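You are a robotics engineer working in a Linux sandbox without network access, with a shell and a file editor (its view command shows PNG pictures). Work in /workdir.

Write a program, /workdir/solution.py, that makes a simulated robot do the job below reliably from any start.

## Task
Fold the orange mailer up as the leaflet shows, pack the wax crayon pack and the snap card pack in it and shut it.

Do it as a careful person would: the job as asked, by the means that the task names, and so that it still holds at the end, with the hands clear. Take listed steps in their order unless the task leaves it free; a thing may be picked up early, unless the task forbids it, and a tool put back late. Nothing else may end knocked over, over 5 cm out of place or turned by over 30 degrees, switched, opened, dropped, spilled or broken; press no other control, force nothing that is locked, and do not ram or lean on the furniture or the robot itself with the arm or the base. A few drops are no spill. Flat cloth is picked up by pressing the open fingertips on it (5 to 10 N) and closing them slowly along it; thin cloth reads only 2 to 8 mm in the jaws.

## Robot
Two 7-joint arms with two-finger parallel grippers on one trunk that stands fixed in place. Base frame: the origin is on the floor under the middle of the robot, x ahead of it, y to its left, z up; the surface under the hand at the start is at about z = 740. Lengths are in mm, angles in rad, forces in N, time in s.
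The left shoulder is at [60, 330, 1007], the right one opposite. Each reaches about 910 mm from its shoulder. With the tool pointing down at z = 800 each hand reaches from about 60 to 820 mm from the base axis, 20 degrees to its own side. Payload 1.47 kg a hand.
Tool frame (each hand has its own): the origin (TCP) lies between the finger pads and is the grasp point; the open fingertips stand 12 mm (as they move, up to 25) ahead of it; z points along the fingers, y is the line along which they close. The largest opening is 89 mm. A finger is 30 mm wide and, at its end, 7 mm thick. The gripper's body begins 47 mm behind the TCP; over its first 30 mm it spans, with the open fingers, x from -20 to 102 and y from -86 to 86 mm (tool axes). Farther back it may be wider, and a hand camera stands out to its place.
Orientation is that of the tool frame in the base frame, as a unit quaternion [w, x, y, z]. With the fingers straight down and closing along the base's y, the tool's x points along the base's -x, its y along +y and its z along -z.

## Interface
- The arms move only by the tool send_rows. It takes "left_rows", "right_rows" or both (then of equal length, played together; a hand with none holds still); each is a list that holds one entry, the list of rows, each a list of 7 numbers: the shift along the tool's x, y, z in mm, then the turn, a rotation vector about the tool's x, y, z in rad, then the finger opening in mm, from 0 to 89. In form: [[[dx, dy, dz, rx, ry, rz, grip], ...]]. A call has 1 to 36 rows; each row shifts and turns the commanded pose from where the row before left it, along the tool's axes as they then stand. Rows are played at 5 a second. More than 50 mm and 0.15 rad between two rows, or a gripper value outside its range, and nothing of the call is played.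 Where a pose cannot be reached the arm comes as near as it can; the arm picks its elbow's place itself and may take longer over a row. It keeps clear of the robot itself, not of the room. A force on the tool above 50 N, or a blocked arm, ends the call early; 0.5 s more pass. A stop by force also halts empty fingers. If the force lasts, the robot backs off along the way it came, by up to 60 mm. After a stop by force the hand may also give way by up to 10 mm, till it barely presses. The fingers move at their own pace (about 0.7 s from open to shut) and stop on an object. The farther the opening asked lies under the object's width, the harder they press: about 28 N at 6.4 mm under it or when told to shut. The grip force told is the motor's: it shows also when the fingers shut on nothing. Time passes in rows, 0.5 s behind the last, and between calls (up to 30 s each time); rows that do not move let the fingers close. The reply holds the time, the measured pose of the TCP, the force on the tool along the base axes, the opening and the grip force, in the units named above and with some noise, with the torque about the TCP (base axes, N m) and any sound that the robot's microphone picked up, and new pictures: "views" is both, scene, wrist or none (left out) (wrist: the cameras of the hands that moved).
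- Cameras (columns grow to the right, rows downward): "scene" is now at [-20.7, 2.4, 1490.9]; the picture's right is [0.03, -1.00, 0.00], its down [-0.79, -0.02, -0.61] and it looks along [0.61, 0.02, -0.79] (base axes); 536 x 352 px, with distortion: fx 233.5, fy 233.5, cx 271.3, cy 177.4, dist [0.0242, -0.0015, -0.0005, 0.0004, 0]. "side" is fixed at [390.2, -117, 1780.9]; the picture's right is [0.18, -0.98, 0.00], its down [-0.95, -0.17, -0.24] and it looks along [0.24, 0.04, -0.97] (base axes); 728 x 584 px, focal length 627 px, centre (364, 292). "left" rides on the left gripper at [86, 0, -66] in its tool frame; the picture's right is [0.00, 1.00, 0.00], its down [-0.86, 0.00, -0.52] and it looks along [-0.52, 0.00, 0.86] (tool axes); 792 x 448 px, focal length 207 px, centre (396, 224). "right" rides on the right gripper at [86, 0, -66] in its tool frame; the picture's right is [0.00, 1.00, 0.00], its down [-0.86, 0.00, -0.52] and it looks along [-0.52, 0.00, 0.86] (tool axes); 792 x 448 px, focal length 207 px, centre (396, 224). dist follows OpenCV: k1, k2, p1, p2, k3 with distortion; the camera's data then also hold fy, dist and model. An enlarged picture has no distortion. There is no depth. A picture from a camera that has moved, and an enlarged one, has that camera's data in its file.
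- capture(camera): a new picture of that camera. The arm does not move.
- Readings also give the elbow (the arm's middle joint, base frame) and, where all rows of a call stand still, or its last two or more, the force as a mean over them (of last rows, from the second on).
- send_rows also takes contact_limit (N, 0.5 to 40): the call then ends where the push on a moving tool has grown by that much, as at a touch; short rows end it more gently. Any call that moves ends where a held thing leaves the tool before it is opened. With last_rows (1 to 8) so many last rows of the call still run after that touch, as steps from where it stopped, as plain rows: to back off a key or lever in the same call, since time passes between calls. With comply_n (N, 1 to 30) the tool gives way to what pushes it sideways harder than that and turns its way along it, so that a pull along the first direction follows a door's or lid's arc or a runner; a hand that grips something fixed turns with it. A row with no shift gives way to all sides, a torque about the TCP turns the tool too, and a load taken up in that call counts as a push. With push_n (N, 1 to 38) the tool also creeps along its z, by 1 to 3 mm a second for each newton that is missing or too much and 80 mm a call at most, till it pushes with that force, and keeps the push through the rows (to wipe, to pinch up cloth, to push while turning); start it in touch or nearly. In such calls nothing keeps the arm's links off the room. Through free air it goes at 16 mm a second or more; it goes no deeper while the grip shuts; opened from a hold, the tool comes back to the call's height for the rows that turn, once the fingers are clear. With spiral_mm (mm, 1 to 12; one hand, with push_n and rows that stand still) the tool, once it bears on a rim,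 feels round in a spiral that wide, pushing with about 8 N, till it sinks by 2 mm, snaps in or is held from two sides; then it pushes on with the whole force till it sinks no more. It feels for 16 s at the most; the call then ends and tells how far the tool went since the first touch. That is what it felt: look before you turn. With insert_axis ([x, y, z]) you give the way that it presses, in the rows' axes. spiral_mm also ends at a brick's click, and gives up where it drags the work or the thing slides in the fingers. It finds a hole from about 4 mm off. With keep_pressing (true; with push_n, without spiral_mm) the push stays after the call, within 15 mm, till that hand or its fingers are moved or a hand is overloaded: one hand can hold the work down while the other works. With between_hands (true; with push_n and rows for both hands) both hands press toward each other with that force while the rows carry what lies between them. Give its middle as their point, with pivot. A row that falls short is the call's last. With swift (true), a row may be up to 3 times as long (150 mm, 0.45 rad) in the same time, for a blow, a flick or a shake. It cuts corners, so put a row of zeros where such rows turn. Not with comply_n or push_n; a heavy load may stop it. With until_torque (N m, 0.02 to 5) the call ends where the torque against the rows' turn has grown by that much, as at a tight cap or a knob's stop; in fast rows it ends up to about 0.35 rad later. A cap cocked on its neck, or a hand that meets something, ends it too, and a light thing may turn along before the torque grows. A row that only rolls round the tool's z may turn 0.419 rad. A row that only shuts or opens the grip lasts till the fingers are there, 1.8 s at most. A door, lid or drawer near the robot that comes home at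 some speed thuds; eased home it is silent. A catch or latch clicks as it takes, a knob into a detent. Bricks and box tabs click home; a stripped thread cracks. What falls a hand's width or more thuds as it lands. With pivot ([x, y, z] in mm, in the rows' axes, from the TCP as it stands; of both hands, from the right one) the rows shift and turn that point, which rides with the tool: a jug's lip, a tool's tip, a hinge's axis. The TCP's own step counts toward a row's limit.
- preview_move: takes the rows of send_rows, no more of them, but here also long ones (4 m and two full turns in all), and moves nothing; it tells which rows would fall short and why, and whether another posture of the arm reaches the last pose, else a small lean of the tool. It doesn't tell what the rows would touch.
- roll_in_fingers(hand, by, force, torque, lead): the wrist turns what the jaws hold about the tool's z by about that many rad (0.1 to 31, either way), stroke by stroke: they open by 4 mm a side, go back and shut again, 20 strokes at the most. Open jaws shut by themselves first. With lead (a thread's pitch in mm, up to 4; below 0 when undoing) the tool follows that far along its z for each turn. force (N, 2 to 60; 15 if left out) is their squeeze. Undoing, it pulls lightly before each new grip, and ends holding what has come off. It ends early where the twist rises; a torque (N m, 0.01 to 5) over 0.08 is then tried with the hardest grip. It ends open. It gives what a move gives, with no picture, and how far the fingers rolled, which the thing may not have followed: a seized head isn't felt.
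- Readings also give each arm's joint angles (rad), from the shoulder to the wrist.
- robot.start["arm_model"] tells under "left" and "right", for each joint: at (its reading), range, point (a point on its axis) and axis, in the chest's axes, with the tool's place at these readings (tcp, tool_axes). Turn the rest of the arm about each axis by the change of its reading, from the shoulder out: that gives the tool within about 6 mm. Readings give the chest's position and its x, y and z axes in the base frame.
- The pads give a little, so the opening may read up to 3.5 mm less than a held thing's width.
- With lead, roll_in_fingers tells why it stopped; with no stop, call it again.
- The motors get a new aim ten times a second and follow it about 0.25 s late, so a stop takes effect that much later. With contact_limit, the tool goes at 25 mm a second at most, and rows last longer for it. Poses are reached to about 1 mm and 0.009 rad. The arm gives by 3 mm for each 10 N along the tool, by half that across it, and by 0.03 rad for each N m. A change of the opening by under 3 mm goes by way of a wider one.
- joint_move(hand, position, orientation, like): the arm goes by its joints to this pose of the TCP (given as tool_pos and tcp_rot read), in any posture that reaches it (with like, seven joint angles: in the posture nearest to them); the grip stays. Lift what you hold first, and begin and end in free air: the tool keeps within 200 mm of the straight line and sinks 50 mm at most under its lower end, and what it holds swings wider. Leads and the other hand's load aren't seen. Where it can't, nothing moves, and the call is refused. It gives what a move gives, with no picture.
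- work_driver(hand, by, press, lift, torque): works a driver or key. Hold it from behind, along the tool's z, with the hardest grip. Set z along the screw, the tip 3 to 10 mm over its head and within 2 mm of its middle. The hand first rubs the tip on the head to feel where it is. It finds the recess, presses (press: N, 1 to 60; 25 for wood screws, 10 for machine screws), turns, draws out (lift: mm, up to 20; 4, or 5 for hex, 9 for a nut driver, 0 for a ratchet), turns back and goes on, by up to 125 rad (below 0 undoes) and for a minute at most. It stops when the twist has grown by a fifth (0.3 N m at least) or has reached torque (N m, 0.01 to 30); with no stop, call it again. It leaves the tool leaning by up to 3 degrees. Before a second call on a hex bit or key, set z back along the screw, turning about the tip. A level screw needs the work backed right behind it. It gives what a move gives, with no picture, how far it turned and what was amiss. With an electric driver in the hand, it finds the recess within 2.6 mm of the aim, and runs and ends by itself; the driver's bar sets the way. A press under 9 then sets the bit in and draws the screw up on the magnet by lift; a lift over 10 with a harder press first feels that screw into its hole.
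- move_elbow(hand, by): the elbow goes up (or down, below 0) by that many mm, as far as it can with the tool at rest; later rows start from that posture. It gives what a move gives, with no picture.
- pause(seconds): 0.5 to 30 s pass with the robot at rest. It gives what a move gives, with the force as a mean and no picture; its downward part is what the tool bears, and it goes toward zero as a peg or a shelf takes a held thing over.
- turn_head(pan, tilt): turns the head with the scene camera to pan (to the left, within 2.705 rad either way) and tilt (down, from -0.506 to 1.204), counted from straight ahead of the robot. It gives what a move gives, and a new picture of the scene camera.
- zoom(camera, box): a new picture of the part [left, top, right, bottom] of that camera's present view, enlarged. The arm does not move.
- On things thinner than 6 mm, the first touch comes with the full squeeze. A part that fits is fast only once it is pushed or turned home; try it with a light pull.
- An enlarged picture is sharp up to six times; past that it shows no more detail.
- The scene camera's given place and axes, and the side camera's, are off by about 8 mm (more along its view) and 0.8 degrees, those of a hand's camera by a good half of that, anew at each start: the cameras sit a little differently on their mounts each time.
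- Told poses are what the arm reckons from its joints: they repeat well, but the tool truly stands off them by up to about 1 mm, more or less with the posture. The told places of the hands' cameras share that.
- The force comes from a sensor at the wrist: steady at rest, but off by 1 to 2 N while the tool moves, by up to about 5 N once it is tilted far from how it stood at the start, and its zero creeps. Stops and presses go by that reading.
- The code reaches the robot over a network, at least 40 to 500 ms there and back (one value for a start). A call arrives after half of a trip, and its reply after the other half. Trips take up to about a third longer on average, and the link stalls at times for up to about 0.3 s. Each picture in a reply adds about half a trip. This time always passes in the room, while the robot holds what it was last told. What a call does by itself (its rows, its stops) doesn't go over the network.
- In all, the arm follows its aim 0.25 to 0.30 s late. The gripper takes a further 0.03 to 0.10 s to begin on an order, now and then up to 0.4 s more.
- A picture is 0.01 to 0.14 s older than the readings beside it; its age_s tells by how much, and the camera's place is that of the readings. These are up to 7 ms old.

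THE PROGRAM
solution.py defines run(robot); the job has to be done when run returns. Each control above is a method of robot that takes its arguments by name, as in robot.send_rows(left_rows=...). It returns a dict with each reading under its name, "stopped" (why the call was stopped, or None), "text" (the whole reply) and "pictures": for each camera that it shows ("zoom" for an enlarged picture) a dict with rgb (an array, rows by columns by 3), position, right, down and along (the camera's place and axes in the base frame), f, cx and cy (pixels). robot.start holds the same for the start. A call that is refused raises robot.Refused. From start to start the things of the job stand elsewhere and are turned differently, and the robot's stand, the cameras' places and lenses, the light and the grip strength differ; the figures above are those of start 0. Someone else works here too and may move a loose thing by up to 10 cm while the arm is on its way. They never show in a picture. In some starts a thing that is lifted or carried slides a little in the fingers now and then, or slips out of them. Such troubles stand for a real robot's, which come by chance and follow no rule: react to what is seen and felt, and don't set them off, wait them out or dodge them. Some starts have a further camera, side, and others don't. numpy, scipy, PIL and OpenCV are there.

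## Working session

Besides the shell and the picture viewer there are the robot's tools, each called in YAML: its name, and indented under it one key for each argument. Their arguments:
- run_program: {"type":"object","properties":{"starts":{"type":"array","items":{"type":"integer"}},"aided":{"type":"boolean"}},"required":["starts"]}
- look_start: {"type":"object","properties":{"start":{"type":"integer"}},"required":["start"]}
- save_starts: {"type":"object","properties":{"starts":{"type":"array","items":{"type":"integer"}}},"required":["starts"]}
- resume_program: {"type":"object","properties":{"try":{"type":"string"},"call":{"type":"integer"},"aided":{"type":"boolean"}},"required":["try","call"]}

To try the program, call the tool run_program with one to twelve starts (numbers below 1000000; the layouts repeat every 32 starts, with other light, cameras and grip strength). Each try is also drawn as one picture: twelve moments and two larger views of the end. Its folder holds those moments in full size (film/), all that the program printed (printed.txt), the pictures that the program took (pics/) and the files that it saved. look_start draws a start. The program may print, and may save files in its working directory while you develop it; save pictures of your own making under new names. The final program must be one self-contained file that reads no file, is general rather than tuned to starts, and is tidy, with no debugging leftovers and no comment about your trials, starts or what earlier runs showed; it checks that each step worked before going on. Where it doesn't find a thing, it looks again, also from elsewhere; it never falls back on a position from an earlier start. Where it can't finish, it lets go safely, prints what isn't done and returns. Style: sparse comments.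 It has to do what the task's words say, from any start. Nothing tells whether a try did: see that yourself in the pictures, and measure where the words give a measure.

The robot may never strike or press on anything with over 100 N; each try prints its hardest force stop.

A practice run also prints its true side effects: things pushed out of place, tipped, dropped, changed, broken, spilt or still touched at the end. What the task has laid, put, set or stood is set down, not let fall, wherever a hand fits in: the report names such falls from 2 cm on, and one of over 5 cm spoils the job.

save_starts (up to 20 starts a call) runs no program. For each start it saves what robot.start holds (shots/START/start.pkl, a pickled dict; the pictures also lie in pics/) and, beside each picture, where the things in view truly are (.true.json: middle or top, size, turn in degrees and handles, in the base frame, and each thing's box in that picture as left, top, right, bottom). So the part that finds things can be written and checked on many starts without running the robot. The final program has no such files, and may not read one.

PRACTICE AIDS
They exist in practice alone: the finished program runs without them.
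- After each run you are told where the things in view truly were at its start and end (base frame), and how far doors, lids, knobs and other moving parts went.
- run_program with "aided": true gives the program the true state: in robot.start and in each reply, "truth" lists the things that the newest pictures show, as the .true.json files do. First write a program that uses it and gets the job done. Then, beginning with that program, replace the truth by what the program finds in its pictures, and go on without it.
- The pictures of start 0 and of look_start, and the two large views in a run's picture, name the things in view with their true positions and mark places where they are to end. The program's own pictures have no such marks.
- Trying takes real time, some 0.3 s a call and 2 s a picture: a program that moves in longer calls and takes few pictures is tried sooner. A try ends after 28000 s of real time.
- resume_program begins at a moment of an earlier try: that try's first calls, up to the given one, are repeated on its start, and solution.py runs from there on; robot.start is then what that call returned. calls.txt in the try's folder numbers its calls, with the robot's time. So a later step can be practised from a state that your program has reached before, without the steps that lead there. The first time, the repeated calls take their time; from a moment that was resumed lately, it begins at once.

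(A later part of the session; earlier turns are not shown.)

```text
truly, at the end (base frame, mm): orange mailer middle [482.0, 0.0, 741.0], turned -89.0 degrees; wax crayon pack middle [478.0, 0.0, 771.0], turned -89.0 degrees; snap card pack middle [479.0, -2.0, 752.0], turned -179.0 degrees; orange mailer left wall top middle [480.0, 90.0, 805.0], turned to 90.4 degrees (shut 90.0, open 0.0); orange mailer right wall top middle [484.0, -90.0, 805.0], turned to 88.7 degrees (shut 90.0, open 0.0); orange mailer left outer wall middle [480.0, 94.0, 773.0], turned to 89.6 degrees (shut 90.0, open 0.0); orange mailer right outer wall middle [484.0, -93.0, 773.0], turned to 89.6 degrees (shut 90.0, open 0.0); orange mailer left back ear middle [511.0, 91.0, 771.0], turned to 89.5 degrees (shut 90.0, open 0.0); orange mailer left lid wing middle [481.0, 83.0, 779.0], turned to 89.0 degrees (shut 90.0, open 0.0); orange mailer right back ear middle [515.0, -89.0, 771.0], turned to 89.5 degrees (shut 90.0, open 0.0); orange mailer right lid wing middle [485.0, -82.0, 779.0], turned to 89.0 degrees (shut 90.0, open 0.0); orange mailer left inner wall middle [480.0, 87.0, 773.0], turned to 89.0 degrees (shut 90.0, open 0.0); orange mailer right inner wall middle [484.0, -86.0, 774.0], turned to 90.6 degrees (shut 90.0, open 0.0); orange mailer right front ear middle [452.0, -91.0, 772.0], turned to 89.5 degrees (shut 90.0, open 0.0); orange mailer left front ear middle [448.0, 90.0, 772.0], turned to 89.5 degrees (shut 90.0, open 0.0); orange mailer lid middle [483.0, 0.0, 802.0], turned to 91.7 degrees (shut 90.0, open 0.0)
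truly, parts that move: orange mailer left inner wall turns from 90 (shut) to 0 (open) degrees: 0 at the start, 0 to 108.9 on the way, 89 at the end; orange mailer left wall top turns from 90 (shut) to 0 (open) degrees: 0 at the start, 0 to 99.3 on the way, 90.4 at the end; orange mailer right front ear turns from 90 (shut) to 0 (open) degrees: -0 at the start, -48.3 to 157.8 on the way, 89.5 at the end; orange mailer left outer wall turns from 90 (shut) to 0 (open) degrees: -0 at the start, -0.4 to 90.4 on the way, 89.6 at the end; orange mailer left front ear turns from 90 (shut) to 0 (open) degrees: -0 at the start, -48.3 to 159.9 on the way, 89.5 at the end; orange mailer right inner wall turns from 90 (shut) to 0 (open) degrees: 0 at the start, 0 to 108.8 on the way, 90.6 at the end; orange mailer right wall top turns from 90 (shut) to 0 (open) degrees: 0 at the start, 0 to 99.3 on the way, 88.7 at the end; orange mailer left back ear turns from 90 (shut) to 0 (open) degrees: 0 at the start, -72.5 to 153.2 on the way, 89.5 at the end
The mailer is folded, packed and shut.

start 1038: the program ran to its end; ended at 742 s after 357 calls; force stops 0; side effects: none; picture: runs/074_start1038/film.png
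truly, at the start (base frame, mm): orange mailer middle [572.0, 85.0, 741.0], turned -89.0 degrees; wax crayon pack middle [723.0, 440.0, 749.0], turned -125.0 degrees; orange mailer inside top [576.0, 85.0, 743.0], turned -89.0 degrees; snap card pack middle [698.0, -98.0, 749.0], turned 90.0 degrees
truly, at the end (base frame, mm): orange mailer middle [484.0, 2.0, 741.0], turned -88.0 degrees; wax crayon pack middle [482.0, 4.0, 771.0], turned 92.0 degrees; orange mailer inside top [488.0, 2.0, 743.0], turned -88.0 degrees; snap card pack middle [482.0, 2.0, 752.0], turned 2.0 degrees; orange mailer left wall top middle [482.0, 92.0, 804.0], turned to 92.4 degrees (shut 90.0, open 0.0); orange mailer right wall top middle [487.0, -88.0, 805.0], turned to 88.6 degrees (shut 90.0, open 0.0); orange mailer left outer wall middle [482.0, 95.0, 773.0], turned to 89.6 degrees (shut 90.0, open 0.0); orange mailer right outer wall middle [487.0, -92.0, 773.0], turned to 89.6 degrees (shut 90.0, open 0.0); orange mailer left back ear middle [513.0, 93.0, 771.0], turned to 89.5 degrees (shut 90.0, open 0.0); orange mailer left lid wing middle [483.0, 84.0, 779.0], turned to 89.0 degrees (shut 90.0, open 0.0); orange mailer right lid wing middle [487.0, -81.0, 779.0], turned to 89.0 degrees (shut 90.0, open 0.0); orange mailer right back ear middle [518.0, -87.0, 771.0], turned to 89.5 degrees (shut 90.0, open 0.0); orange mailer left inner wall middle [482.0, 88.0, 773.0], turned to 87.0 degrees (shut 90.0, open 0.0); orange mailer right inner wall middle [487.0, -85.0, 774.0], turned to 90.7 degrees (shut 90.0, open 0.0); orange mailer right front ear middle [455.0, -89.0, 772.0], turned to 89.5 degrees (shut 90.0, open 0.0); orange mailer left front ear middle [450.0, 91.0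, 772.0], turned to 89.5 degrees (shut 90.0, open 0.0)
truly, parts that move: orange mailer left front ear turns from 90 (shut) to 0 (open) degrees: -0 at the start, -46.7 to 158.8 on the way, 89.5 at the end; orange mailer left wall top turns from 90 (shut) to 0 (open) degrees: 0 at the start, 0 to 99.2 on the way, 92.4 at the end; orange mailer left inner wall turns from 90 (shut) to 0 (open) degrees: 0 at the start, 0 to 108.8 on the way, 87 at the end; orange mailer left outer wall turns from 90 (shut) to 0 (open) degrees: -0 at the start, -0.4 to 90.4 on the way, 89.6 at the end; orange mailer front wall turns from 90 (shut) to 0 (open) degrees: 0 at the start, 0 to 151.5 on the way, 89.1 at the end; orange mailer right inner wall turns from 90 (shut) to 0 (open) degrees: 0 at the start, 0 to 108.7 on the way, 90.7 at the end; orange mailer right front ear turns from 90 (shut) to 0 (open) degrees: -0 at the start, -46.7 to 158.7 on the way, 89.5 at the end; orange mailer right wall top turns from 90 (shut) to 0 (open) degrees: 0 at the start, 0 to 99.3 on the way, 88.6 at the end
pack the wax crayon pack: the wax crayon pack isn't in the fingers
The mailer is folded, packed and shut.

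start 1039: the program ran to its end; ended at 667 s after 351 calls; force stops 0; side effects: none; picture: runs/074_start1039/film.png
truly, at the start (base frame, mm): orange mailer middle [556.0, 32.0, 741.0], turned -100.0 degrees; wax crayon pack middle [735.0, 240.0, 749.0], turned -114.0 degrees; orange mailer inside top [560.0, 31.0, 743.0], turned -100.0 degrees; snap card pack middle [693.0, -278.0, 749.0], turned -16.0 degrees
truly, at the end (base frame, mm): orange mailer middle [485.0, 0.0, 741.0], turned -88.0 degrees; wax crayon pack middle [484.0, 0.0, 771.0], turned 92.0 degrees; orange mailer inside top [489.0, 0.0, 743.0], turned -88.0 degrees; snap card pack middle [483.0, 0.0, 752.0], turned 2.0 degrees; orange mailer right wall top middle [487.0, -90.0, 805.0], turned to 90.4 degrees (shut 90.0, open 0.0); orange mailer left wall top middle [482.0, 90.0, 805.0], turned to 89.5 degrees (shut 90.0, open 0.0); orange mailer right outer wall middle [488.0, -93.0, 773.0], turned to 89.6 degrees (shut 90.0, open 0.0); orange mailer left outer wall middle [482.0, 94.0, 773.0], turned to 89.6 degrees (shut 90.0, open 0.0); orange mailer left back ear middle [513.0, 91.0, 771.0], turned to 89.5 degrees (shut 90.0, open 0.0); orange mailer right lid wing middle [488.0, -82.0, 779.0], turned to 89.0 degrees (shut 90.0, open 0.0); orange mailer left lid wing middle [483.0, 82.0, 779.0], turned to 89.0 degrees (shut 90.0, open 0.0); orange mailer right back ear middle [518.0, -89.0, 771.0], turned to 89.5 degrees (shut 90.0, open 0.0); orange mailer right inner wall middle [487.0, -86.0, 773.0], turned to 89.0 degrees (shut 90.0, open 0.0); orange mailer left inner wall middle [482.0, 86.0, 774.0], turned to 89.9 degrees (shut 90.0, open 0.0); orange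 mailer right front ear middle [456.0, -91.0, 772.0], turned to 89.5 degrees (shut 90.0, open 0.0); orange mailer left front ear middle [450.0, 89.0, 772.0], turned to 89.5 degrees (shut 90.0, open 0.0)
truly, parts that move: orange mailer left front ear turns from 90 (shut) to 0 (open) degrees: -0 at the start, -46.4 to 158.6 on the way, 89.5 at the end; orange mailer right inner wall turns from 90 (shut) to 0 (open) degrees: 0 at the start, 0 to 109.6 on the way, 89 at the end; orange mailer right wall top turns from 90 (shut) to 0 (open) degrees: 0 at the start, 0 to 99.3 on the way, 90.4 at the end; orange mailer left inner wall turns from 90 (shut) to 0 (open) degrees: 0 at the start, 0 to 108.5 on the way, 89.9 at the end; orange mailer left wall top turns from 90 (shut) to 0 (open) degrees: 0 at the start, 0 to 99.2 on the way, 89.5 at the end; orange mailer right front ear turns from 90 (shut) to 0 (open) degrees: -0 at the start, -46.4 to 157.7 on the way, 89.5 at the end; orange mailer left outer wall turns from 90 (shut) to 0 (open) degrees: -0 at the start, -0 to 90.4 on the way, 89.6 at the end; orange mailer right outer wall turns from 90 (shut) to 0 (open) degrees: -0 at the start, -0.6 to 90.4 on the way, 89.6 at the end
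The mailer is folded, packed and shut.

start 1040: the program ran to its end; ended at 620 s after 334 calls; force stops 0; side effects: none; picture: runs/074_start1040/film.png
truly, at the start (base frame, mm): orange mailer middle [456.0, 112.0, 741.0], turned -96.0 degrees; wax crayon pack middle [617.0, 381.0, 749.0], turned 65.0 degrees; orange mailer inside top [460.0, 112.0, 743.0], turned -96.0 degrees; snap card pack middle [570.0, -372.0, 749.0], turned 159.0 degrees; orange mailer left inner wall middle [476.0, 305.0, 741.0], turned to 0.0 degrees (shut 90.0, open 0.0); orange mailer left wall top middle [473.0, 271.0, 741.0], turned to 0.0 degrees (shut 90.0, open 0.0); orange mailer left outer wall middle [469.0, 237.0, 741.0], turned to -0.0 degrees (shut 90.0, open 0.0); orange mailer left front ear middle [382.0, 236.0, 741.0], turned to -0.0 degrees (shut 90.0, open 0.0); orange mailer right inner wall middle [436.0, -81.0, 741.0], turned to 0.0 degrees (shut 90.0, open 0.0); orange mailer right wall top middle [440.0, -47.0, 741.0], turned to 0.0 degrees (shut 90.0, open 0.0); orange mailer left back ear middle [554.0, 218.0, 741.0], turned to 0.0 degrees (shut 90.0, open 0.0); orange mailer right outer wall middle [443.0, -12.0, 741.0], turned to -0.0 degrees (shut 90.0, open 0.0); orange mailer right back ear middle [530.0, -11.0, 741.0], turned to 0.0 degrees (shut 90.0, open 0.0); orange mailer front wall middle [369.0, 121.0, 741.0], turned to -0.0 degrees (shut 90.0, open 0.0); orange mailer right front ear middle [358.0, 7.0, 741.0], turned to -0.0 degrees (shut 90.0, open 0.0); orange mailer back wall middle [544.0, 103.0, 741.0], turned to -0.0 degrees (shut 90.0, open 0.0)
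truly, at the end (base frame, mm): orange mailer middle [485.0, 1.0, 741.0], turned -89.0 degrees; wax crayon pack middle [482.0, 1.0, 771.0], turned -88.0 degrees; orange mailer inside top [489.0, 1.0, 743.0], turned -89.0 degrees; snap card pack middle [483.0, 0.0, 752.0], turned -179.0 degrees; orange mailer left wall top middle [483.0, 91.0, 804.0], turned to 90.4 degrees (shut 90.0, open 0.0); orange mailer right wall top middle [487.0, -89.0, 804.0], turned to 91.0 degrees (shut 90.0, open 0.0); orange mailer left outer wall middle [483.0, 94.0, 773.0], turned to 89.6 degrees (shut 90.0, open 0.0); orange mailer right outer wall middle [487.0, -93.0, 773.0], turned to 89.6 degrees (shut 90.0, open 0.0); orange mailer left back ear middle [513.0, 92.0, 771.0], turned to 89.5 degrees (shut 90.0, open 0.0); orange mailer left lid wing middle [484.0, 83.0, 779.0], turned to 89.0 degrees (shut 90.0, open 0.0); orange mailer right lid wing middle [488.0, -82.0, 779.0], turned to 89.0 degrees (shut 90.0, open 0.0); orange mailer right back ear middle [518.0, -89.0, 771.0], turned to 89.5 degrees (shut 90.0, open 0.0); orange mailer left inner wall middle [483.0, 87.0, 773.0], turned to 88.9 degrees (shut 90.0, open 0.0); orange mailer right inner wall middle [487.0, -86.0, 773.0], turned to 88.4 degrees (shut 90.0, open 0.0); orange mailer right front ear middle [455.0, -90.0, 772.0], turned to 89.5 degrees (shut 90.0, open 0.0); orange mailer left front ear middle [451.0, 90.0, 772.0], turned to 89.5 degrees (shut 90.0, open 0.0)
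truly, parts that move: orange mailer left inner wall turns from 90 (shut) to 0 (open) degrees: 0 at the start, 0 to 108.5 on the way, 88.9 at the end; orange mailer left wall top turns from 90 (shut) to 0 (open) degrees: 0 at the start, 0 to 99 on the way, 90.4 at the end; orange mailer left outer wall turns from 90 (shut) to 0 (open) degrees: -0 at the start, -0 to 90.4 on the way, 89.6 at the end; orange mailer left front ear turns from 90 (shut) to 0 (open) degrees: -0 at the start, -43.4 to 160 on the way, 89.5 at the end; orange mailer right inner wall turns from 90 (shut) to 0 (open) degrees: 0 at the start, 0 to 109.7 on the way, 88.4 at the end; orange mailer right wall top turns from 90 (shut) to 0 (open) degrees: 0 at the start, 0 to 99.3 on the way, 91 at the end; orange mailer left back ear turns from 90 (shut) to 0 (open) degrees: 0 at the start, -74.6 to 153.2 on the way, 89.5 at the end; orange mailer right outer wall turns from 90 (shut) to 0 (open) degrees: -0 at the start, -0.6 to 90.4 on the way, 89.6 at the end
The mailer is folded, packed and shut.

start 1041: the program ran to its end; ended at 578 s after 337 calls; force stops 0; side effects: none; picture: runs/074_start1041/film.png
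truly, at the start (base frame, mm): orange mailer middle [564.0, 18.0, 741.0], turned -108.0 degrees; wax crayon pack middle [660.0, 356.0, 749.0], turned 48.0 degrees; orange mailer inside top [568.0, 17.0, 743.0], turned -108.0 degrees; snap card pack middle [650.0, -252.0, 749.0], turned -176.0 degrees; orange mailer left front ear middle [518.0, 155.0, 741.0], turned to -0.0 degrees (shut 90.0, open 0.0); orange mailer front wall middle [481.0, 46.0, 741.0], turned to 0.0 degrees (shut 90.0, open 0.0); orange mailer left outer wall middle [604.0, 137.0, 741.0], turned to -0.0 degrees (shut 90.0, open 0.0); orange mailer left wall top middle [615.0, 170.0, 741.0], turned to 0.0 degrees (shut 90.0, open 0.0); orange mailer left inner wall middle [625.0, 202.0, 741.0], turned to 0.0 degrees (shut 90.0, open 0.0); orange mailer right front ear middle [446.0, -63.0, 741.0], turned to -0.0 degrees (shut 90.0, open 0.0); orange mailer left back ear middle [683.0, 100.0, 741.0], turned to 0.0 degrees (shut 90.0, open 0.0); orange mailer back wall middle [648.0, -10.0, 741.0], turned to -0.0 degrees (shut 90.0, open 0.0); orange mailer right outer wall middle [525.0, -100.0, 741.0], turned to -0.0 degrees (shut 90.0, open 0.0)
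truly, at the end (base frame, mm): orange mailer middle [483.0, 1.0, 741.0], turned -88.0 degrees; wax crayon pack middle [478.0, 2.0, 771.0], turned -88.0 degrees; orange mailer inside top [487.0, 1.0, 743.0], turned -88.0 degrees; snap card pack middle [478.0, 1.0, 752.0], turned -179.0 degrees; orange mailer left wall top middle [480.0, 91.0, 805.0], turned to 87.6 degrees (shut 90.0, open 0.0); orange mailer right wall top middle [485.0, -89.0, 804.0], turned to 91.0 degrees (shut 90.0, open 0.0); orange mailer right outer wall middle [485.0, -93.0, 773.0], turned to 89.6 degrees (shut 90.0, open 0.0); orange mailer left outer wall middle [480.0, 94.0, 773.0], turned to 89.6 degrees (shut 90.0, open 0.0); orange mailer left back ear middle [511.0, 92.0, 771.0], turned to 89.5 degrees (shut 90.0, open 0.0); orange mailer right back ear middle [516.0, -88.0, 771.0], turned to 89.5 degrees (shut 90.0, open 0.0); orange mailer left lid wing middle [482.0, 83.0, 779.0], turned to 89.0 degrees (shut 90.0, open 0.0); orange mailer right lid wing middle [486.0, -82.0, 779.0], turned to 89.0 degrees (shut 90.0, open 0.0); orange mailer left inner wall middle [480.0, 87.0, 774.0], turned to 91.8 degrees (shut 90.0, open 0.0); orange mailer right inner wall middle [485.0, -86.0, 773.0], turned to 88.3 degrees (shut 90.0, open 0.0); orange mailer right front ear middle [454.0, -90.0, 772.0], turned to 89.5 degrees (shut 90.0, open 0.0); orange mailer left front ear middle [448.0, 90.0, 772.0], turned to 89.5 degrees (shut 90.0, open 0.0)
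truly, parts that move: orange mailer left front ear turns from 90 (shut) to 0 (open) degrees: -0 at the start, -47.2 to 161.5 on the way, 89.5 at the end; orange mailer front wall turns from 90 (shut) to 0 (open) degrees: 0 at the start, 0 to 151.7 on the way, 89.7 at the end; orange mailer left outer wall turns from 90 (shut) to 0 (open) degrees: -0 at the start, -0 to 90.4 on the way, 89.6 at the end; orange mailer left wall top turns from 90 (shut) to 0 (open) degrees: 0 at the start, 0 to 99.2 on the way, 87.6 at the end; orange mailer left inner wall turns from 90 (shut) to 0 (open) degrees: 0 at the start, 0 to 108.7 on the way, 91.8 at the end; orange mailer right front ear turns from 90 (shut) to 0 (open) degrees: -0 at the start, -47.2 to 159.8 on the way, 89.5 at the end; orange mailer left back ear turns from 90 (shut) to 0 (open) degrees: 0 at the start, -72.4 to 153 on the way, 89.5 at the end; orange mailer back wall turns from 90 (shut) to 0 (open) degrees: -0 at the start, -0 to 159.2 on the way, 90.7 at the end
The mailer is folded, packed and shut.

start 1042: the program ran to its end; ended at 658 s after 387 calls; force stops 0; side effects: none; picture: runs/074_start1042/film.png
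truly, at the start (base frame, mm): orange mailer middle [539.0, 10.0, 741.0], turned -146.0 degrees; wax crayon pack middle [543.0, 315.0, 749.0], turned -140.0 degrees; orange mailer inside top [541.0, 6.0, 743.0], turned -146.0 degrees; snap card pack middle [558.0, -324.0, 749.0], turned -45.0 degrees; orange mailer right lid wing middle [548.0, -194.0, 741.0], turned to 0.0 degrees (shut 90.0, open 0.0); orange mailer right back ear middle [491.0, -126.0, 741.0], turned to 0.0 degrees (shut 90.0, open 0.0); orange mailer right inner wall middle [377.0, -98.0, 741.0], turned to 0.0 degrees (shut 90.0, open 0.0); orange mailer right wall top middle [406.0, -79.0, 741.0], turned to 0.0 degrees (shut 90.0, open 0.0); orange mailer right outer wall middle [435.0, -59.0, 741.0], turned to -0.0 degrees (shut 90.0, open 0.0); orange mailer lid middle [636.0, -136.0, 741.0], turned to -0.0 degrees (shut 90.0, open 0.0); orange mailer front wall middle [491.0, 83.0, 741.0], turned to 0.0 degrees (shut 90.0, open 0.0); orange mailer back wall middle [588.0, -64.0, 741.0], turned to -0.0 degrees (shut 90.0, open 0.0); orange mailer tuck flap middle [681.0, -205.0, 741.0], turned to -0.0 degrees (shut 90.0, open 0.0); orange mailer left front ear middle [587.0, 145.0, 741.0], turned to -0.0 degrees (shut 90.0, open 0.0); orange mailer right front ear middle [395.0, 18.0, 741.0], turned to -0.0 degrees (shut 90.0, open 0.0); orange mailer left outer wall middle [643.0, 79.0, 741.0], turned to -0.0 degrees (shut 90.0, open 0.0)
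truly, at the end (base frame, mm): orange mailer middle [484.0, 4.0, 741.0], turned -88.0 degrees; wax crayon pack middle [481.0, -12.0, 771.0], turned 93.0 degrees; orange mailer inside top [488.0, 4.0, 743.0], turned -88.0 degrees; snap card pack middle [481.0, 0.0, 752.0], turned 4.0 degrees; orange mailer left wall top middle [480.0, 94.0, 804.0], turned to 92.8 degrees (shut 90.0, open 0.0); orange mailer right wall top middle [487.0, -86.0, 804.0], turned to 91.6 degrees (shut 90.0, open 0.0); orange mailer left outer wall middle [480.0, 97.0, 773.0], turned to 89.6 degrees (shut 90.0, open 0.0); orange mailer left back ear middle [511.0, 95.0, 772.0], turned to 89.5 degrees (shut 90.0, open 0.0); orange mailer left lid wing middle [482.0, 86.0, 779.0], turned to 89.0 degrees (shut 90.0, open 0.0); orange mailer right outer wall middle [488.0, -90.0, 773.0], turned to 89.6 degrees (shut 90.0, open 0.0); orange mailer left inner wall middle [480.0, 90.0, 773.0], turned to 86.6 degrees (shut 90.0, open 0.0); orange mailer right lid wing middle [489.0, -79.0, 779.0], turned to 89.0 degrees (shut 90.0, open 0.0); orange mailer right back ear middle [519.0, -85.0, 772.0], turned to 89.5 degrees (shut 90.0, open 0.0); orange mailer right inner wall middle [487.0, -83.0, 773.0], turned to 87.8 degrees (shut 90.0, open 0.0); orange mailer left front ear middle [448.0, 92.0, 772.0], turned to 89.5 degrees (shut 90.0, open 0.0); orange mailer right front ear middle [456.0, -88.0, 772.0], turned to 89.5 degrees (shut 90.0, open 0.0)
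truly, parts that move: orange mailer right lid wing turns from 90 (shut) to 0 (open) degrees: 0 at the start, -1 to 92 on the way, 89 at the end; orange mailer right back ear turns from 90 (shut) to 0 (open) degrees: 0 at the start, -70.7 to 152.9 on the way, 89.5 at the end; orange mailer right inner wall turns from 90 (shut) to 0 (open) degrees: 0 at the start, 0 to 109 on the way, 87.8 at the end; orange mailer right wall top turns from 90 (shut) to 0 (open) degrees: 0 at the start, 0 to 99.2 on the way, 91.6 at the end; orange mailer right outer wall turns from 90 (shut) to 0 (open) degrees: -0 at the start, -0.3 to 90.4 on the way, 89.6 at the end; orange mailer lid turns from 90 (shut) to 0 (open) degrees: -0 at the start, -94.3 to 91.7 on the way, 91.7 at the end; orange mailer front wall turns from 90 (shut) to 0 (open) degrees: 0 at the start, 0 to 152.7 on the way, 89.5 at the end; orange mailer back wall turns from 90 (shut) to 0 (open) degrees: -0 at the start, -0 to 158.7 on the way, 90.2 at the end
pack the wax crayon pack: the wax crayon pack isn't in the fingers
pack the wax crayon pack: the wax crayon pack isn't in the fingers
The mailer is folded, packed and shut.

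start 1043: the program ran to its end; ended at 699 s after 374 calls; force stops 0; side effects: none; picture: runs/074_start1043/film.png
truly, at the start (base frame, mm): orange mailer middle [571.0, 39.0, 741.0], turned 149.0 degrees; wax crayon pack middle [514.0, 393.0, 749.0], turned -109.0 degrees; orange mailer inside top [569.0, 35.0, 743.0], turned 149.0 degrees; snap card pack middle [596.0, -315.0, 749.0], turned -110.0 degrees; orange mailer right front ear middle [517.0, 172.0, 741.0], turned to -0.0 degrees (shut 90.0, open 0.0); orange mailer right inner wall middle [404.0, 138.0, 741.0], turned to 0.0 degrees (shut 90.0, open 0.0); orange mailer right wall top middle [434.0, 120.0, 741.0], turned to 0.0 degrees (shut 90.0, open 0.0); orange mailer tuck flap middle [440.0, -182.0, 741.0], turned to -0.0 degrees (shut 90.0, open 0.0); orange mailer right outer wall middle [464.0, 103.0, 741.0], turned to -0.0 degrees (shut 90.0, open 0.0); orange mailer lid middle [482.0, -111.0, 741.0], turned to -0.0 degrees (shut 90.0, open 0.0); orange mailer right lid wing middle [391.0, -58.0, 741.0], turned to 0.0 degrees (shut 90.0, open 0.0); orange mailer left lid wing middle [572.0, -165.0, 741.0], turned to 0.0 degrees (shut 90.0, open 0.0); orange mailer back wall middle [526.0, -37.0, 741.0], turned to -0.0 degrees (shut 90.0, open 0.0); orange mailer front wall middle [616.0, 114.0, 741.0], turned to 0.0 degrees (shut 90.0, open 0.0); orange mailer right back ear middle [428.0, 23.0, 741.0], turned to 0.0 degrees (shut 90.0, open 0.0); orange mailer left back ear middle [626.0, -94.0, 741.0], turned to 0.0 degrees (shut 90.0, open 0.0)
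truly, at the end (base frame, mm): orange mailer middle [485.0, 2.0, 741.0], turned -89.0 degrees; wax crayon pack middle [483.0, 0.0, 771.0], turned 92.0 degrees; orange mailer inside top [489.0, 2.0, 743.0], turned -89.0 degrees; snap card pack middle [482.0, 2.0, 752.0], turned -178.0 degrees; orange mailer left wall top middle [484.0, 93.0, 805.0], turned to 89.5 degrees (shut 90.0, open 0.0); orange mailer right wall top middle [486.0, -88.0, 804.0], turned to 92.1 degrees (shut 90.0, open 0.0); orange mailer left outer wall middle [484.0, 96.0, 773.0], turned to 89.6 degrees (shut 90.0, open 0.0); orange mailer right outer wall middle [486.0, -91.0, 773.0], turned to 89.6 degrees (shut 90.0, open 0.0); orange mailer left back ear middle [514.0, 93.0, 771.0], turned to 89.5 degrees (shut 90.0, open 0.0); orange mailer left lid wing middle [484.0, 85.0, 779.0], turned to 89.0 degrees (shut 90.0, open 0.0); orange mailer left inner wall middle [484.0, 89.0, 774.0], turned to 89.8 degrees (shut 90.0, open 0.0); orange mailer right back ear middle [517.0, -87.0, 771.0], turned to 89.5 degrees (shut 90.0, open 0.0); orange mailer right lid wing middle [487.0, -80.0, 779.0], turned to 89.0 degrees (shut 90.0, open 0.0); orange mailer right inner wall middle [486.0, -84.0, 773.0], turned to 87.3 degrees (shut 90.0, open 0.0); orange mailer left front ear middle [452.0, 92.0, 772.0], turned to 89.5 degrees (shut 90.0, open 0.0); orange mailer right front ear middle [454.0, -88.0, 772.0], turned to 89.5 degrees (shut 90.0, open 0.0)
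truly, parts that move: orange mailer right front ear turns from 90 (shut) to 0 (open) degrees: -0 at the start, -48.8 to 157.6 on the way, 89.5 at the end; orange mailer right inner wall turns from 90 (shut) to 0 (open) degrees: 0 at the start, 0 to 109.3 on the way, 87.3 at the end; orange mailer right wall top turns from 90 (shut) to 0 (open) degrees: 0 at the start, 0 to 99.4 on the way, 92.1 at the end; orange mailer tuck flap turns from 90 (shut) to 0 (open) degrees: -0 at the start, -0 to 122.4 on the way, 88.9 at the end; orange mailer right outer wall turns from 90 (shut) to 0 (open) degrees: -0 at the start, -1.1 to 90.4 on the way, 89.6 at the end; orange mailer lid turns from 90 (shut) to 0 (open) degrees: -0 at the start, -94 to 90.8 on the way, 90.8 at the end; orange mailer right lid wing turns from 90 (shut) to 0 (open) degrees: 0 at the start, -0.3 to 92.4 on the way, 89 at the end; orange mailer left lid wing turns from 90 (shut) to 0 (open) degrees: 0 at the start, -0.8 to 93.1 on the way, 89 at the end
pack the snap card pack: the snap card pack has slid in the fingers
The mailer is folded, packed and shut.

start 1044: the program ran to its end; ended at 597 s after 350 calls; force stops 0; side effects: none; picture: runs/074_start1044/film.png
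truly, at the start (base frame, mm): orange mailer middle [576.0, 120.0, 741.0], turned 32.0 degrees; wax crayon pack middle [664.0, 317.0, 749.0], turned 6.0 degrees; orange mailer inside top [574.0, 124.0, 743.0], turned 32.0 degrees; snap card pack middle [576.0, -232.0, 749.0], turned 30.0 degrees; orange mailer left lid wing middle [394.0, 213.0, 741.0], turned to 0.0 degrees (shut 90.0, open 0.0); orange mailer left back ear middle [432.0, 133.0, 741.0], turned to 0.0 degrees (shut 90.0, open 0.0); orange mailer lid middle [484.0, 268.0, 741.0], turned to -0.0 degrees (shut 90.0, open 0.0); orange mailer back wall middle [529.0, 195.0, 741.0], turned to -0.0 degrees (shut 90.0, open 0.0); orange mailer tuck flap middle [440.0, 339.0, 741.0], turned to -0.0 degrees (shut 90.0, open 0.0); orange mailer left outer wall middle [470.0, 54.0, 741.0], turned to -0.0 degrees (shut 90.0, open 0.0); orange mailer left wall top middle [440.0, 36.0, 741.0], turned to 0.0 degrees (shut 90.0, open 0.0); orange mailer left inner wall middle [411.0, 18.0, 741.0], turned to 0.0 degrees (shut 90.0, open 0.0); orange mailer right lid wing middle [573.0, 324.0, 741.0], turned to 0.0 degrees (shut 90.0, open 0.0); orange mailer right back ear middle [628.0, 254.0, 741.0], turned to 0.0 degrees (shut 90.0, open 0.0); orange mailer left front ear middle [524.0, -14.0, 741.0], turned to -0.0 degrees (shut 90.0, open 0.0); orange mailer front wall middle [622.0, 46.0, 741.0], turned to 0.0 degrees (shut 90.0, open 0.0)
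truly, at the end (base frame, mm): orange mailer middle [483.0, 0.0, 741.0], turned -89.0 degrees; wax crayon pack middle [479.0, 2.0, 771.0], turned -89.0 degrees; orange mailer inside top [487.0, 0.0, 743.0], turned -89.0 degrees; snap card pack middle [481.0, 0.0, 752.0], turned 1.0 degrees; orange mailer right wall top middle [485.0, -91.0, 804.0], turned to 92.4 degrees (shut 90.0, open 0.0); orange mailer left wall top middle [482.0, 90.0, 805.0], turned to 90.3 degrees (shut 90.0, open 0.0); orange mailer right outer wall middle [485.0, -94.0, 773.0], turned to 89.6 degrees (shut 90.0, open 0.0); orange mailer left outer wall middle [482.0, 93.0, 773.0], turned to 89.6 degrees (shut 90.0, open 0.0); orange mailer right back ear middle [517.0, -90.0, 772.0], turned to 89.5 degrees (shut 90.0, open 0.0); orange mailer left back ear middle [513.0, 90.0, 772.0], turned to 89.5 degrees (shut 90.0, open 0.0); orange mailer right lid wing middle [487.0, -83.0, 779.0], turned to 89.0 degrees (shut 90.0, open 0.0); orange mailer left lid wing middle [484.0, 82.0, 779.0], turned to 89.0 degrees (shut 90.0, open 0.0); orange mailer right inner wall middle [485.0, -87.0, 773.0], turned to 87.0 degrees (shut 90.0, open 0.0); orange mailer left inner wall middle [482.0, 86.0, 773.0], turned to 89.1 degrees (shut 90.0, open 0.0); orange mailer right front ear middle [454.0, -91.0, 772.0], turned to 89.5 degrees (shut 90.0, open 0.0); orange mailer left front ear middle [450.0, 89.0, 772.0], turned to 89.5 degrees (shut 90.0, open 0.0)
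truly, parts that move: orange mailer left lid wing turns from 90 (shut) to 0 (open) degrees: 0 at the start, -0.2 to 92.9 on the way, 89 at the end; orange mailer left back ear turns from 90 (shut) to 0 (open) degrees: 0 at the start, -69.9 to 153.5 on the way, 89.5 at the end; orange mailer lid turns from 90 (shut) to 0 (open) degrees: -0 at the start, -94.2 to 92.2 on the way, 92.2 at the end; orange mailer back wall turns from 90 (shut) to 0 (open) degrees: -0 at the start, -0.1 to 158.4 on the way, 89.8 at the end; orange mailer tuck flap turns from 90 (shut) to 0 (open) degrees: -0 at the start, -0 to 121.9 on the way, 87.3 at the end; orange mailer left outer wall turns from 90 (shut) to 0 (open) degrees: -0 at the start, -0.8 to 90.4 on the way, 89.6 at the end; orange mailer left wall top turns from 90 (shut) to 0 (open) degrees: 0 at the start, 0 to 99.2 on the way, 90.3 at the end; orange mailer left inner wall turns from 90 (shut) to 0 (open) degrees: 0 at the start, 0 to 109.3 on the way, 89.1 at the end
The mailer is folded, packed and shut.

start 1045: the program ran to its end; ended at 571 s after 336 calls; force stops 0; side effects: none; picture: runs/074_start1045/film.png
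truly, at the start (base frame, mm): orange mailer middle [663.0, 182.0, 741.0], turned 109.0 degrees; wax crayon pack middle [510.0, 526.0, 749.0], turned -161.0 degrees; orange mailer inside top [659.0, 180.0, 743.0], turned 109.0 degrees; snap card pack middle [584.0, -147.0, 749.0], turned -88.0 degrees; orange mailer left lid wing middle [532.0, 25.0, 741.0], turned to 0.0 degrees (shut 90.0, open 0.0); orange mailer tuck flap middle [420.0, 98.0, 741.0], turned to -0.0 degrees (shut 90.0, open 0.0); orange mailer lid middle [498.0, 125.0, 741.0], turned to -0.0 degrees (shut 90.0, open 0.0); orange mailer left back ear middle [619.0, 45.0, 741.0], turned to 0.0 degrees (shut 90.0, open 0.0); orange mailer right lid wing middle [463.0, 224.0, 741.0], turned to 0.0 degrees (shut 90.0, open 0.0); orange mailer right back ear middle [544.0, 262.0, 741.0], turned to 0.0 degrees (shut 90.0, open 0.0); orange mailer back wall middle [580.0, 153.0, 741.0], turned to -0.0 degrees (shut 90.0, open 0.0); orange mailer right inner wall middle [600.0, 365.0, 741.0], turned to 0.0 degrees (shut 90.0, open 0.0); orange mailer right wall top middle [611.0, 333.0, 741.0], turned to 0.0 degrees (shut 90.0, open 0.0); orange mailer right outer wall middle [622.0, 300.0, 741.0], turned to -0.0 degrees (shut 90.0, open 0.0); orange mailer left outer wall middle [704.0, 64.0, 741.0], turned to -0.0 degrees (shut 90.0, open 0.0); orange mailer left wall top middle [715.0, 31.0, 741.0], turned to 0.0 degrees (shut 90.0, open 0.0)
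truly, at the end (base frame, mm): orange mailer middle [482.0, 1.0, 741.0], turned -89.0 degrees; wax crayon pack middle [477.0, -9.0, 771.0], turned 91.0 degrees; orange mailer inside top [486.0, 1.0, 743.0], turned -89.0 degrees; snap card pack middle [477.0, 0.0, 752.0], turned -179.0 degrees; orange mailer left wall top middle [480.0, 91.0, 804.0], turned to 92.7 degrees (shut 90.0, open 0.0); orange mailer right wall top middle [483.0, -89.0, 805.0], turned to 89.5 degrees (shut 90.0, open 0.0); orange mailer left outer wall middle [480.0, 94.0, 773.0], turned to 89.6 degrees (shut 90.0, open 0.0); orange mailer right outer wall middle [483.0, -93.0, 773.0], turned to 89.6 degrees (shut 90.0, open 0.0); orange mailer left back ear middle [511.0, 92.0, 772.0], turned to 89.5 degrees (shut 90.0, open 0.0); orange mailer left lid wing middle [482.0, 83.0, 779.0], turned to 89.0 degrees (shut 90.0, open 0.0); orange mailer right back ear middle [515.0, -89.0, 772.0], turned to 89.5 degrees (shut 90.0, open 0.0); orange mailer right lid wing middle [486.0, -82.0, 779.0], turned to 89.0 degrees (shut 90.0, open 0.0); orange mailer left inner wall middle [480.0, 87.0, 773.0], turned to 86.6 degrees (shut 90.0, open 0.0); orange mailer right inner wall middle [483.0, -86.0, 774.0], turned to 89.9 degrees (shut 90.0, open 0.0); orange mailer left front ear middle [448.0, 90.0, 772.0], turned to 89.5 degrees (shut 90.0, open 0.0); orange mailer right front ear middle [452.0, -90.0, 772.0], turned to 89.5 degrees (shut 90.0, open 0.0)
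truly, parts that move: orange mailer left lid wing turns from 90 (shut) to 0 (open) degrees: 0 at the start, -0.9 to 92.6 on the way, 89 at the end; orange mailer tuck flap turns from 90 (shut) to 0 (open) degrees: -0 at the start, -0 to 123.8 on the way, 87.1 at the end; orange mailer lid turns from 90 (shut) to 0 (open) degrees: -0 at the start, -94.3 to 92.4 on the way, 92.4 at the end; orange mailer left back ear turns from 90 (shut) to 0 (open) degrees: 0 at the start, -69.3 to 152.3 on the way, 89.5 at the end; orange mailer right lid wing turns from 90 (shut) to 0 (open) degrees: 0 at the start, 0 to 93.7 on the way, 89 at the end; orange mailer right back ear turns from 90 (shut) to 0 (open) degrees: 0 at the start, -69.3 to 154.7 on the way, 89.5 at the end; orange mailer back wall turns from 90 (shut) to 0 (open) degrees: -0 at the start, -0.1 to 158.2 on the way, 89.8 at the end; orange mailer right inner wall turns from 90 (shut) to 0 (open) degrees: 0 at the start, 0 to 108.7 on the way, 89.9 at the end
The mailer is folded, packed and shut.
```

View /workdir/runs/074_start1035/film.png

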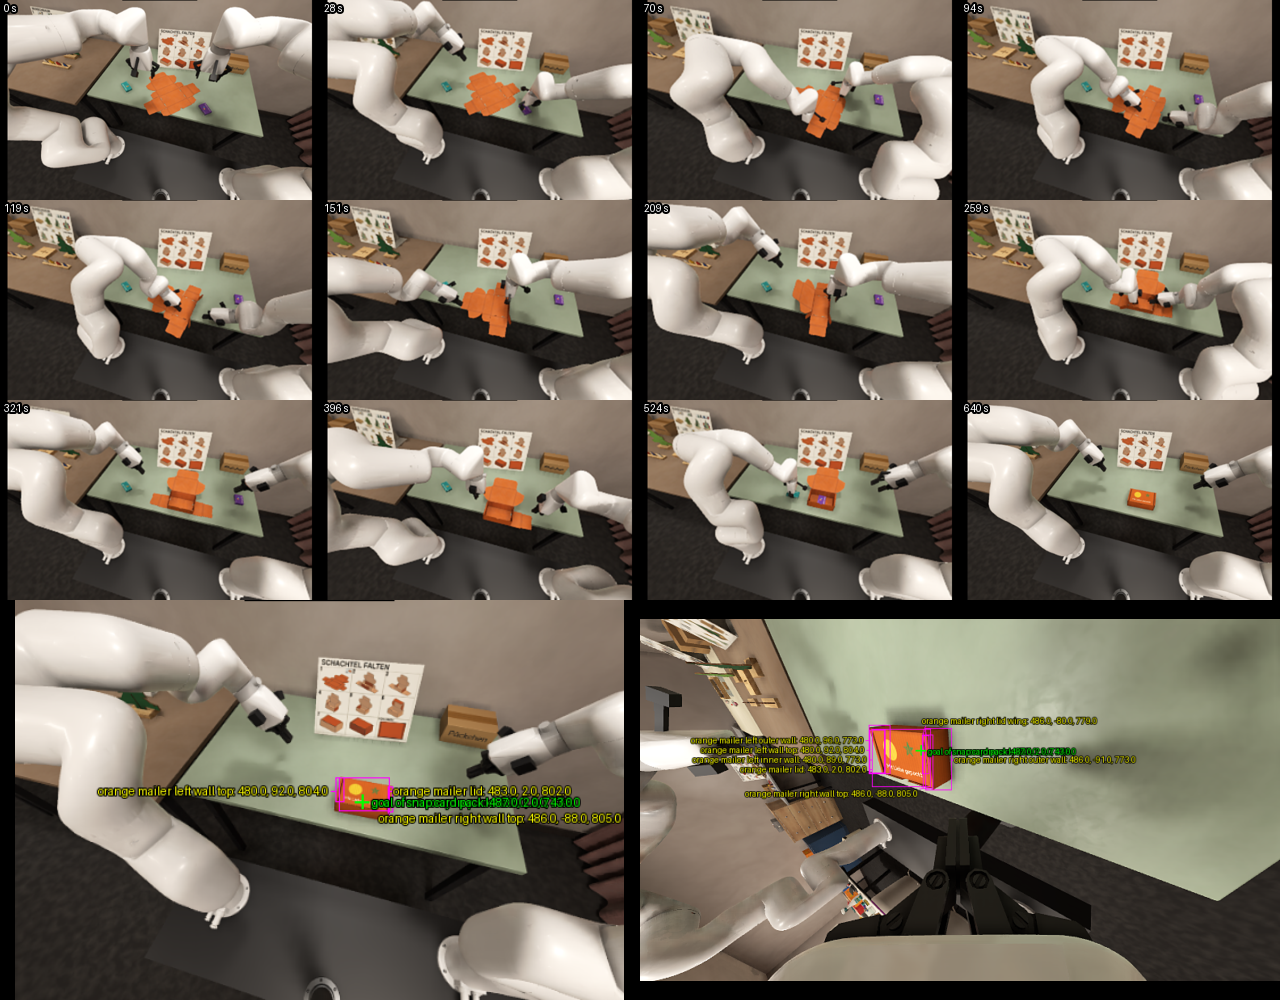

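```bash
cd /workdir && ls runs/074_start1035 runs/074_start1035/film && ls runs/074_start1035/pics | tail -40; cat runs/074_start1035/printed.txt
```

```text
runs/074_start1035:
calls.txt
film
film.png
pics
printed.txt
solution.py

runs/074_start1035/film:
00_0s.png
01_28s.png
02_70s.png
03_94s.png
04_119s.png
05_151s.png
06_209s.png
07_259s.png
08_321s.png
09_396s.png
10_524s.png
11_640s.png
282_right.json
282_right.png
284_right.json
284_right.png
287_right.json
287_right.png
289_left.json
289_left.png
290_right.json
290_right.png
292_right.json
292_right.png
302_left.json
302_left.png
303_right.json
303_right.png
307_left.json
307_left.png
309_left.json
309_left.png
312_left.json
312_left.png
315_right.json
315_right.png
316_left.json
316_left.png
318_left.json
318_left.png
327_left.json
327_left.png
328_right.json
328_right.png
332_left.json
332_left.png
333_right.json
333_right.png
376_left.json
376_left.png
377_right.json
377_right.png
The mailer is folded, packed and shut.
```

run_program:
  starts: [1046,1047,1048,1049,1050,1051,1052,1053,1054,1055]

```text
start 1046: the program ran to its end; ended at 685 s after 346 calls; force stops 1, the hardest at 50 N; side effects: none; picture: runs/075_start1046/film.png
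truly, at the start (base frame, mm): orange mailer middle [596.0, 59.0, 741.0], turned 51.0 degrees; wax crayon pack middle [625.0, 409.0, 749.0], turned 67.0 degrees; orange mailer inside top [593.0, 61.0, 743.0], turned 51.0 degrees; snap card pack middle [450.0, -220.0, 749.0], turned -165.0 degrees; orange mailer left inner wall middle [474.0, -92.0, 741.0], turned to 0.0 degrees (shut 90.0, open 0.0); orange mailer left wall top middle [495.0, -65.0, 741.0], turned to 0.0 degrees (shut 90.0, open 0.0); orange mailer left outer wall middle [517.0, -38.0, 741.0], turned to -0.0 degrees (shut 90.0, open 0.0); orange mailer left back ear middle [456.0, 24.0, 741.0], turned to 0.0 degrees (shut 90.0, open 0.0); orange mailer left front ear middle [591.0, -85.0, 741.0], turned to -0.0 degrees (shut 90.0, open 0.0); orange mailer tuck flap middle [397.0, 221.0, 741.0], turned to -0.0 degrees (shut 90.0, open 0.0); orange mailer lid middle [461.0, 169.0, 741.0], turned to -0.0 degrees (shut 90.0, open 0.0); orange mailer left lid wing middle [394.0, 87.0, 741.0], turned to 0.0 degrees (shut 90.0, open 0.0); orange mailer right lid wing middle [527.0, 251.0, 741.0], turned to 0.0 degrees (shut 90.0, open 0.0); orange mailer back wall middle [528.0, 114.0, 741.0], turned to -0.0 degrees (shut 90.0, open 0.0); orange mailer front wall middle [664.0, 3.0, 741.0], turned to 0.0 degrees (shut 90.0, open 0.0); orange mailer right back ear middle [602.0, 202.0, 741.0], turned to 0.0 degrees (shut 90.0, open 0.0)
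truly, at the end (base frame, mm): orange mailer middle [484.0, 0.0, 741.0], turned -89.0 degrees; wax crayon pack middle [481.0, 1.0, 771.0], turned -89.0 degrees; orange mailer inside top [488.0, 0.0, 743.0], turned -89.0 degrees; snap card pack middle [483.0, -1.0, 752.0], turned -179.0 degrees; orange mailer right wall top middle [486.0, -90.0, 805.0], turned to 90.3 degrees (shut 90.0, open 0.0); orange mailer left wall top middle [482.0, 90.0, 804.0], turned to 90.8 degrees (shut 90.0, open 0.0); orange mailer right outer wall middle [486.0, -93.0, 773.0], turned to 89.6 degrees (shut 90.0, open 0.0); orange mailer left outer wall middle [482.0, 94.0, 773.0], turned to 89.6 degrees (shut 90.0, open 0.0); orange mailer left back ear middle [513.0, 91.0, 771.0], turned to 89.5 degrees (shut 90.0, open 0.0); orange mailer right back ear middle [517.0, -89.0, 771.0], turned to 89.5 degrees (shut 90.0, open 0.0); orange mailer right lid wing middle [487.0, -82.0, 779.0], turned to 89.0 degrees (shut 90.0, open 0.0); orange mailer left lid wing middle [483.0, 82.0, 779.0], turned to 89.0 degrees (shut 90.0, open 0.0); orange mailer right inner wall middle [486.0, -86.0, 773.0], turned to 89.1 degrees (shut 90.0, open 0.0); orange mailer left inner wall middle [482.0, 86.0, 773.0], turned to 88.6 degrees (shut 90.0, open 0.0); orange mailer right front ear middle [454.0, -91.0, 772.0], turned to 89.5 degrees (shut 90.0, open 0.0); orange mailer left front ear middle [450.0, 90.0, 772.0], turned to 89.5 degrees (shut 90.0, open 0.0)
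truly, parts that move: orange mailer left inner wall turns from 90 (shut) to 0 (open) degrees: 0 at the start, 0 to 108.6 on the way, 88.6 at the end; orange mailer left wall top turns from 90 (shut) to 0 (open) degrees: 0 at the start, 0 to 99.2 on the way, 90.8 at the end; orange mailer left outer wall turns from 90 (shut) to 0 (open) degrees: -0 at the start, -0.9 to 90.4 on the way, 89.6 at the end; orange mailer left back ear turns from 90 (shut) to 0 (open) degrees: 0 at the start, -72.4 to 152.6 on the way, 89.5 at the end; orange mailer left front ear turns from 90 (shut) to 0 (open) degrees: -0 at the start, -47.9 to 161.4 on the way, 89.5 at the end; orange mailer tuck flap turns from 90 (shut) to 0 (open) degrees: -0 at the start, -0 to 122.9 on the way, 88.7 at the end; orange mailer lid turns from 90 (shut) to 0 (open) degrees: -0 at the start, -93.8 to 90.9 on the way, 90.9 at the end; orange mailer left lid wing turns from 90 (shut) to 0 (open) degrees: 0 at the start, -0.2 to 93 on the way, 89 at the end
fold up the back wall: stopped in row 12 (right hand): the force on the tool passed its limit at 50 N (the readings are from after the stop); the commanded pose is now the measured one
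The mailer is folded, packed and shut.

start 1047: the program ran to its end; ended at 622 s after 348 calls; force stops 0; side effects: none; picture: runs/075_start1047/film.png
truly, at the start (base frame, mm): orange mailer middle [548.0, 83.0, 741.0], turned -137.0 degrees; wax crayon pack middle [446.0, 361.0, 749.0], turned 122.0 degrees; orange mailer inside top [550.0, 80.0, 743.0], turned -137.0 degrees; snap card pack middle [439.0, -223.0, 749.0], turned 87.0 degrees; orange mailer right inner wall middle [407.0, -51.0, 741.0], turned to 0.0 degrees (shut 90.0, open 0.0); orange mailer right wall top middle [432.0, -27.0, 741.0], turned to 0.0 degrees (shut 90.0, open 0.0); orange mailer right back ear middle [524.0, -59.0, 741.0], turned to 0.0 degrees (shut 90.0, open 0.0); orange mailer right outer wall middle [457.0, -3.0, 741.0], turned to -0.0 degrees (shut 90.0, open 0.0); orange mailer right lid wing middle [592.0, -117.0, 741.0], turned to 0.0 degrees (shut 90.0, open 0.0); orange mailer right front ear middle [405.0, 67.0, 741.0], turned to -0.0 degrees (shut 90.0, open 0.0); orange mailer front wall middle [487.0, 146.0, 741.0], turned to 0.0 degrees (shut 90.0, open 0.0); orange mailer back wall middle [608.0, 19.0, 741.0], turned to -0.0 degrees (shut 90.0, open 0.0); orange mailer lid middle [668.0, -44.0, 741.0], turned to -0.0 degrees (shut 90.0, open 0.0); orange mailer left front ear middle [572.0, 225.0, 741.0], turned to -0.0 degrees (shut 90.0, open 0.0); orange mailer tuck flap middle [725.0, -104.0, 741.0], turned to -0.0 degrees (shut 90.0, open 0.0); orange mailer left outer wall middle [638.0, 169.0, 741.0], turned to -0.0 degrees (shut 90.0, open 0.0)
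truly, at the end (base frame, mm): orange mailer middle [488.0, 4.0, 741.0], turned -88.0 degrees; wax crayon pack middle [489.0, -1.0, 771.0], turned 92.0 degrees; orange mailer inside top [492.0, 4.0, 743.0], turned -88.0 degrees; snap card pack middle [487.0, 1.0, 752.0], turned 2.0 degrees; orange mailer left wall top middle [486.0, 94.0, 804.0], turned to 92.5 degrees (shut 90.0, open 0.0); orange mailer right wall top middle [491.0, -87.0, 804.0], turned to 91.7 degrees (shut 90.0, open 0.0); orange mailer left outer wall middle [485.0, 97.0, 773.0], turned to 89.6 degrees (shut 90.0, open 0.0); orange mailer left back ear middle [516.0, 95.0, 771.0], turned to 89.5 degrees (shut 90.0, open 0.0); orange mailer left lid wing middle [487.0, 86.0, 779.0], turned to 89.0 degrees (shut 90.0, open 0.0); orange mailer right outer wall middle [491.0, -90.0, 773.0], turned to 89.6 degrees (shut 90.0, open 0.0); orange mailer left inner wall middle [486.0, 90.0, 773.0], turned to 86.9 degrees (shut 90.0, open 0.0); orange mailer right lid wing middle [491.0, -79.0, 779.0], turned to 89.0 degrees (shut 90.0, open 0.0); orange mailer right back ear middle [522.0, -86.0, 771.0], turned to 89.5 degrees (shut 90.0, open 0.0); orange mailer right inner wall middle [491.0, -83.0, 773.0], turned to 87.7 degrees (shut 90.0, open 0.0); orange mailer left front ear middle [454.0, 93.0, 772.0], turned to 89.5 degrees (shut 90.0, open 0.0); orange mailer right front ear middle [459.0, -87.0, 772.0], turned to 89.5 degrees (shut 90.0, open 0.0)
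truly, parts that move: orange mailer right inner wall turns from 90 (shut) to 0 (open) degrees: 0 at the start, 0 to 109.3 on the way, 87.7 at the end; orange mailer right wall top turns from 90 (shut) to 0 (open) degrees: 0 at the start, 0 to 99.2 on the way, 91.7 at the end; orange mailer right back ear turns from 90 (shut) to 0 (open) degrees: 0 at the start, -74.7 to 158.4 on the way, 89.5 at the end; orange mailer right outer wall turns from 90 (shut) to 0 (open) degrees: -0 at the start, -0.3 to 90.4 on the way, 89.6 at the end; orange mailer right lid wing turns from 90 (shut) to 0 (open) degrees: 0 at the start, -0.5 to 92.8 on the way, 89 at the end; orange mailer right front ear turns from 90 (shut) to 0 (open) degrees: -0 at the start, -45 to 155.4 on the way, 89.5 at the end; orange mailer front wall turns from 90 (shut) to 0 (open) degrees: 0 at the start, 0 to 151.1 on the way, 89.1 at the end; orange mailer back wall turns from 90 (shut) to 0 (open) degrees: -0 at the start, -0 to 159.9 on the way, 91.2 at the end
The mailer is folded, packed and shut.

start 1048: the program ran to its end; ended at 626 s after 346 calls; force stops 0; side effects: none; picture: runs/075_start1048/film.png
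truly, at the start (base frame, mm): orange mailer middle [677.0, 116.0, 741.0], turned 92.0 degrees; wax crayon pack middle [714.0, 483.0, 749.0], turned 83.0 degrees; orange mailer inside top [673.0, 116.0, 743.0], turned 92.0 degrees; snap card pack middle [845.0, -157.0, 749.0], turned 58.0 degrees
truly, at the end (base frame, mm): orange mailer middle [557.0, 2.0, 741.0], turned -89.0 degrees; wax crayon pack middle [551.0, 5.0, 771.0], turned -88.0 degrees; orange mailer inside top [561.0, 3.0, 743.0], turned -89.0 degrees; snap card pack middle [554.0, 2.0, 752.0], turned 2.0 degrees; orange mailer left wall top middle [555.0, 93.0, 805.0], turned to 86.3 degrees (shut 90.0, open 0.0); orange mailer right wall top middle [559.0, -88.0, 805.0], turned to 86.7 degrees (shut 90.0, open 0.0); orange mailer left outer wall middle [555.0, 96.0, 773.0], turned to 89.6 degrees (shut 90.0, open 0.0); orange mailer left back ear middle [586.0, 93.0, 771.0], turned to 89.5 degrees (shut 90.0, open 0.0); orange mailer right outer wall middle [559.0, -91.0, 773.0], turned to 89.6 degrees (shut 90.0, open 0.0); orange mailer left lid wing middle [557.0, 85.0, 779.0], turned to 89.0 degrees (shut 90.0, open 0.0); orange mailer left inner wall middle [555.0, 89.0, 774.0], turned to 93.0 degrees (shut 90.0, open 0.0); orange mailer right back ear middle [590.0, -87.0, 771.0], turned to 89.5 degrees (shut 90.0, open 0.0); orange mailer right lid wing middle [561.0, -80.0, 779.0], turned to 89.0 degrees (shut 90.0, open 0.0); orange mailer right inner wall middle [559.0, -84.0, 774.0], turned to 92.6 degrees (shut 90.0, open 0.0); orange mailer left front ear middle [523.0, 92.0, 772.0], turned to 89.5 degrees (shut 90.0, open 0.0); orange mailer right front ear middle [528.0, -88.0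, 772.0], turned to 89.5 degrees (shut 90.0, open 0.0)
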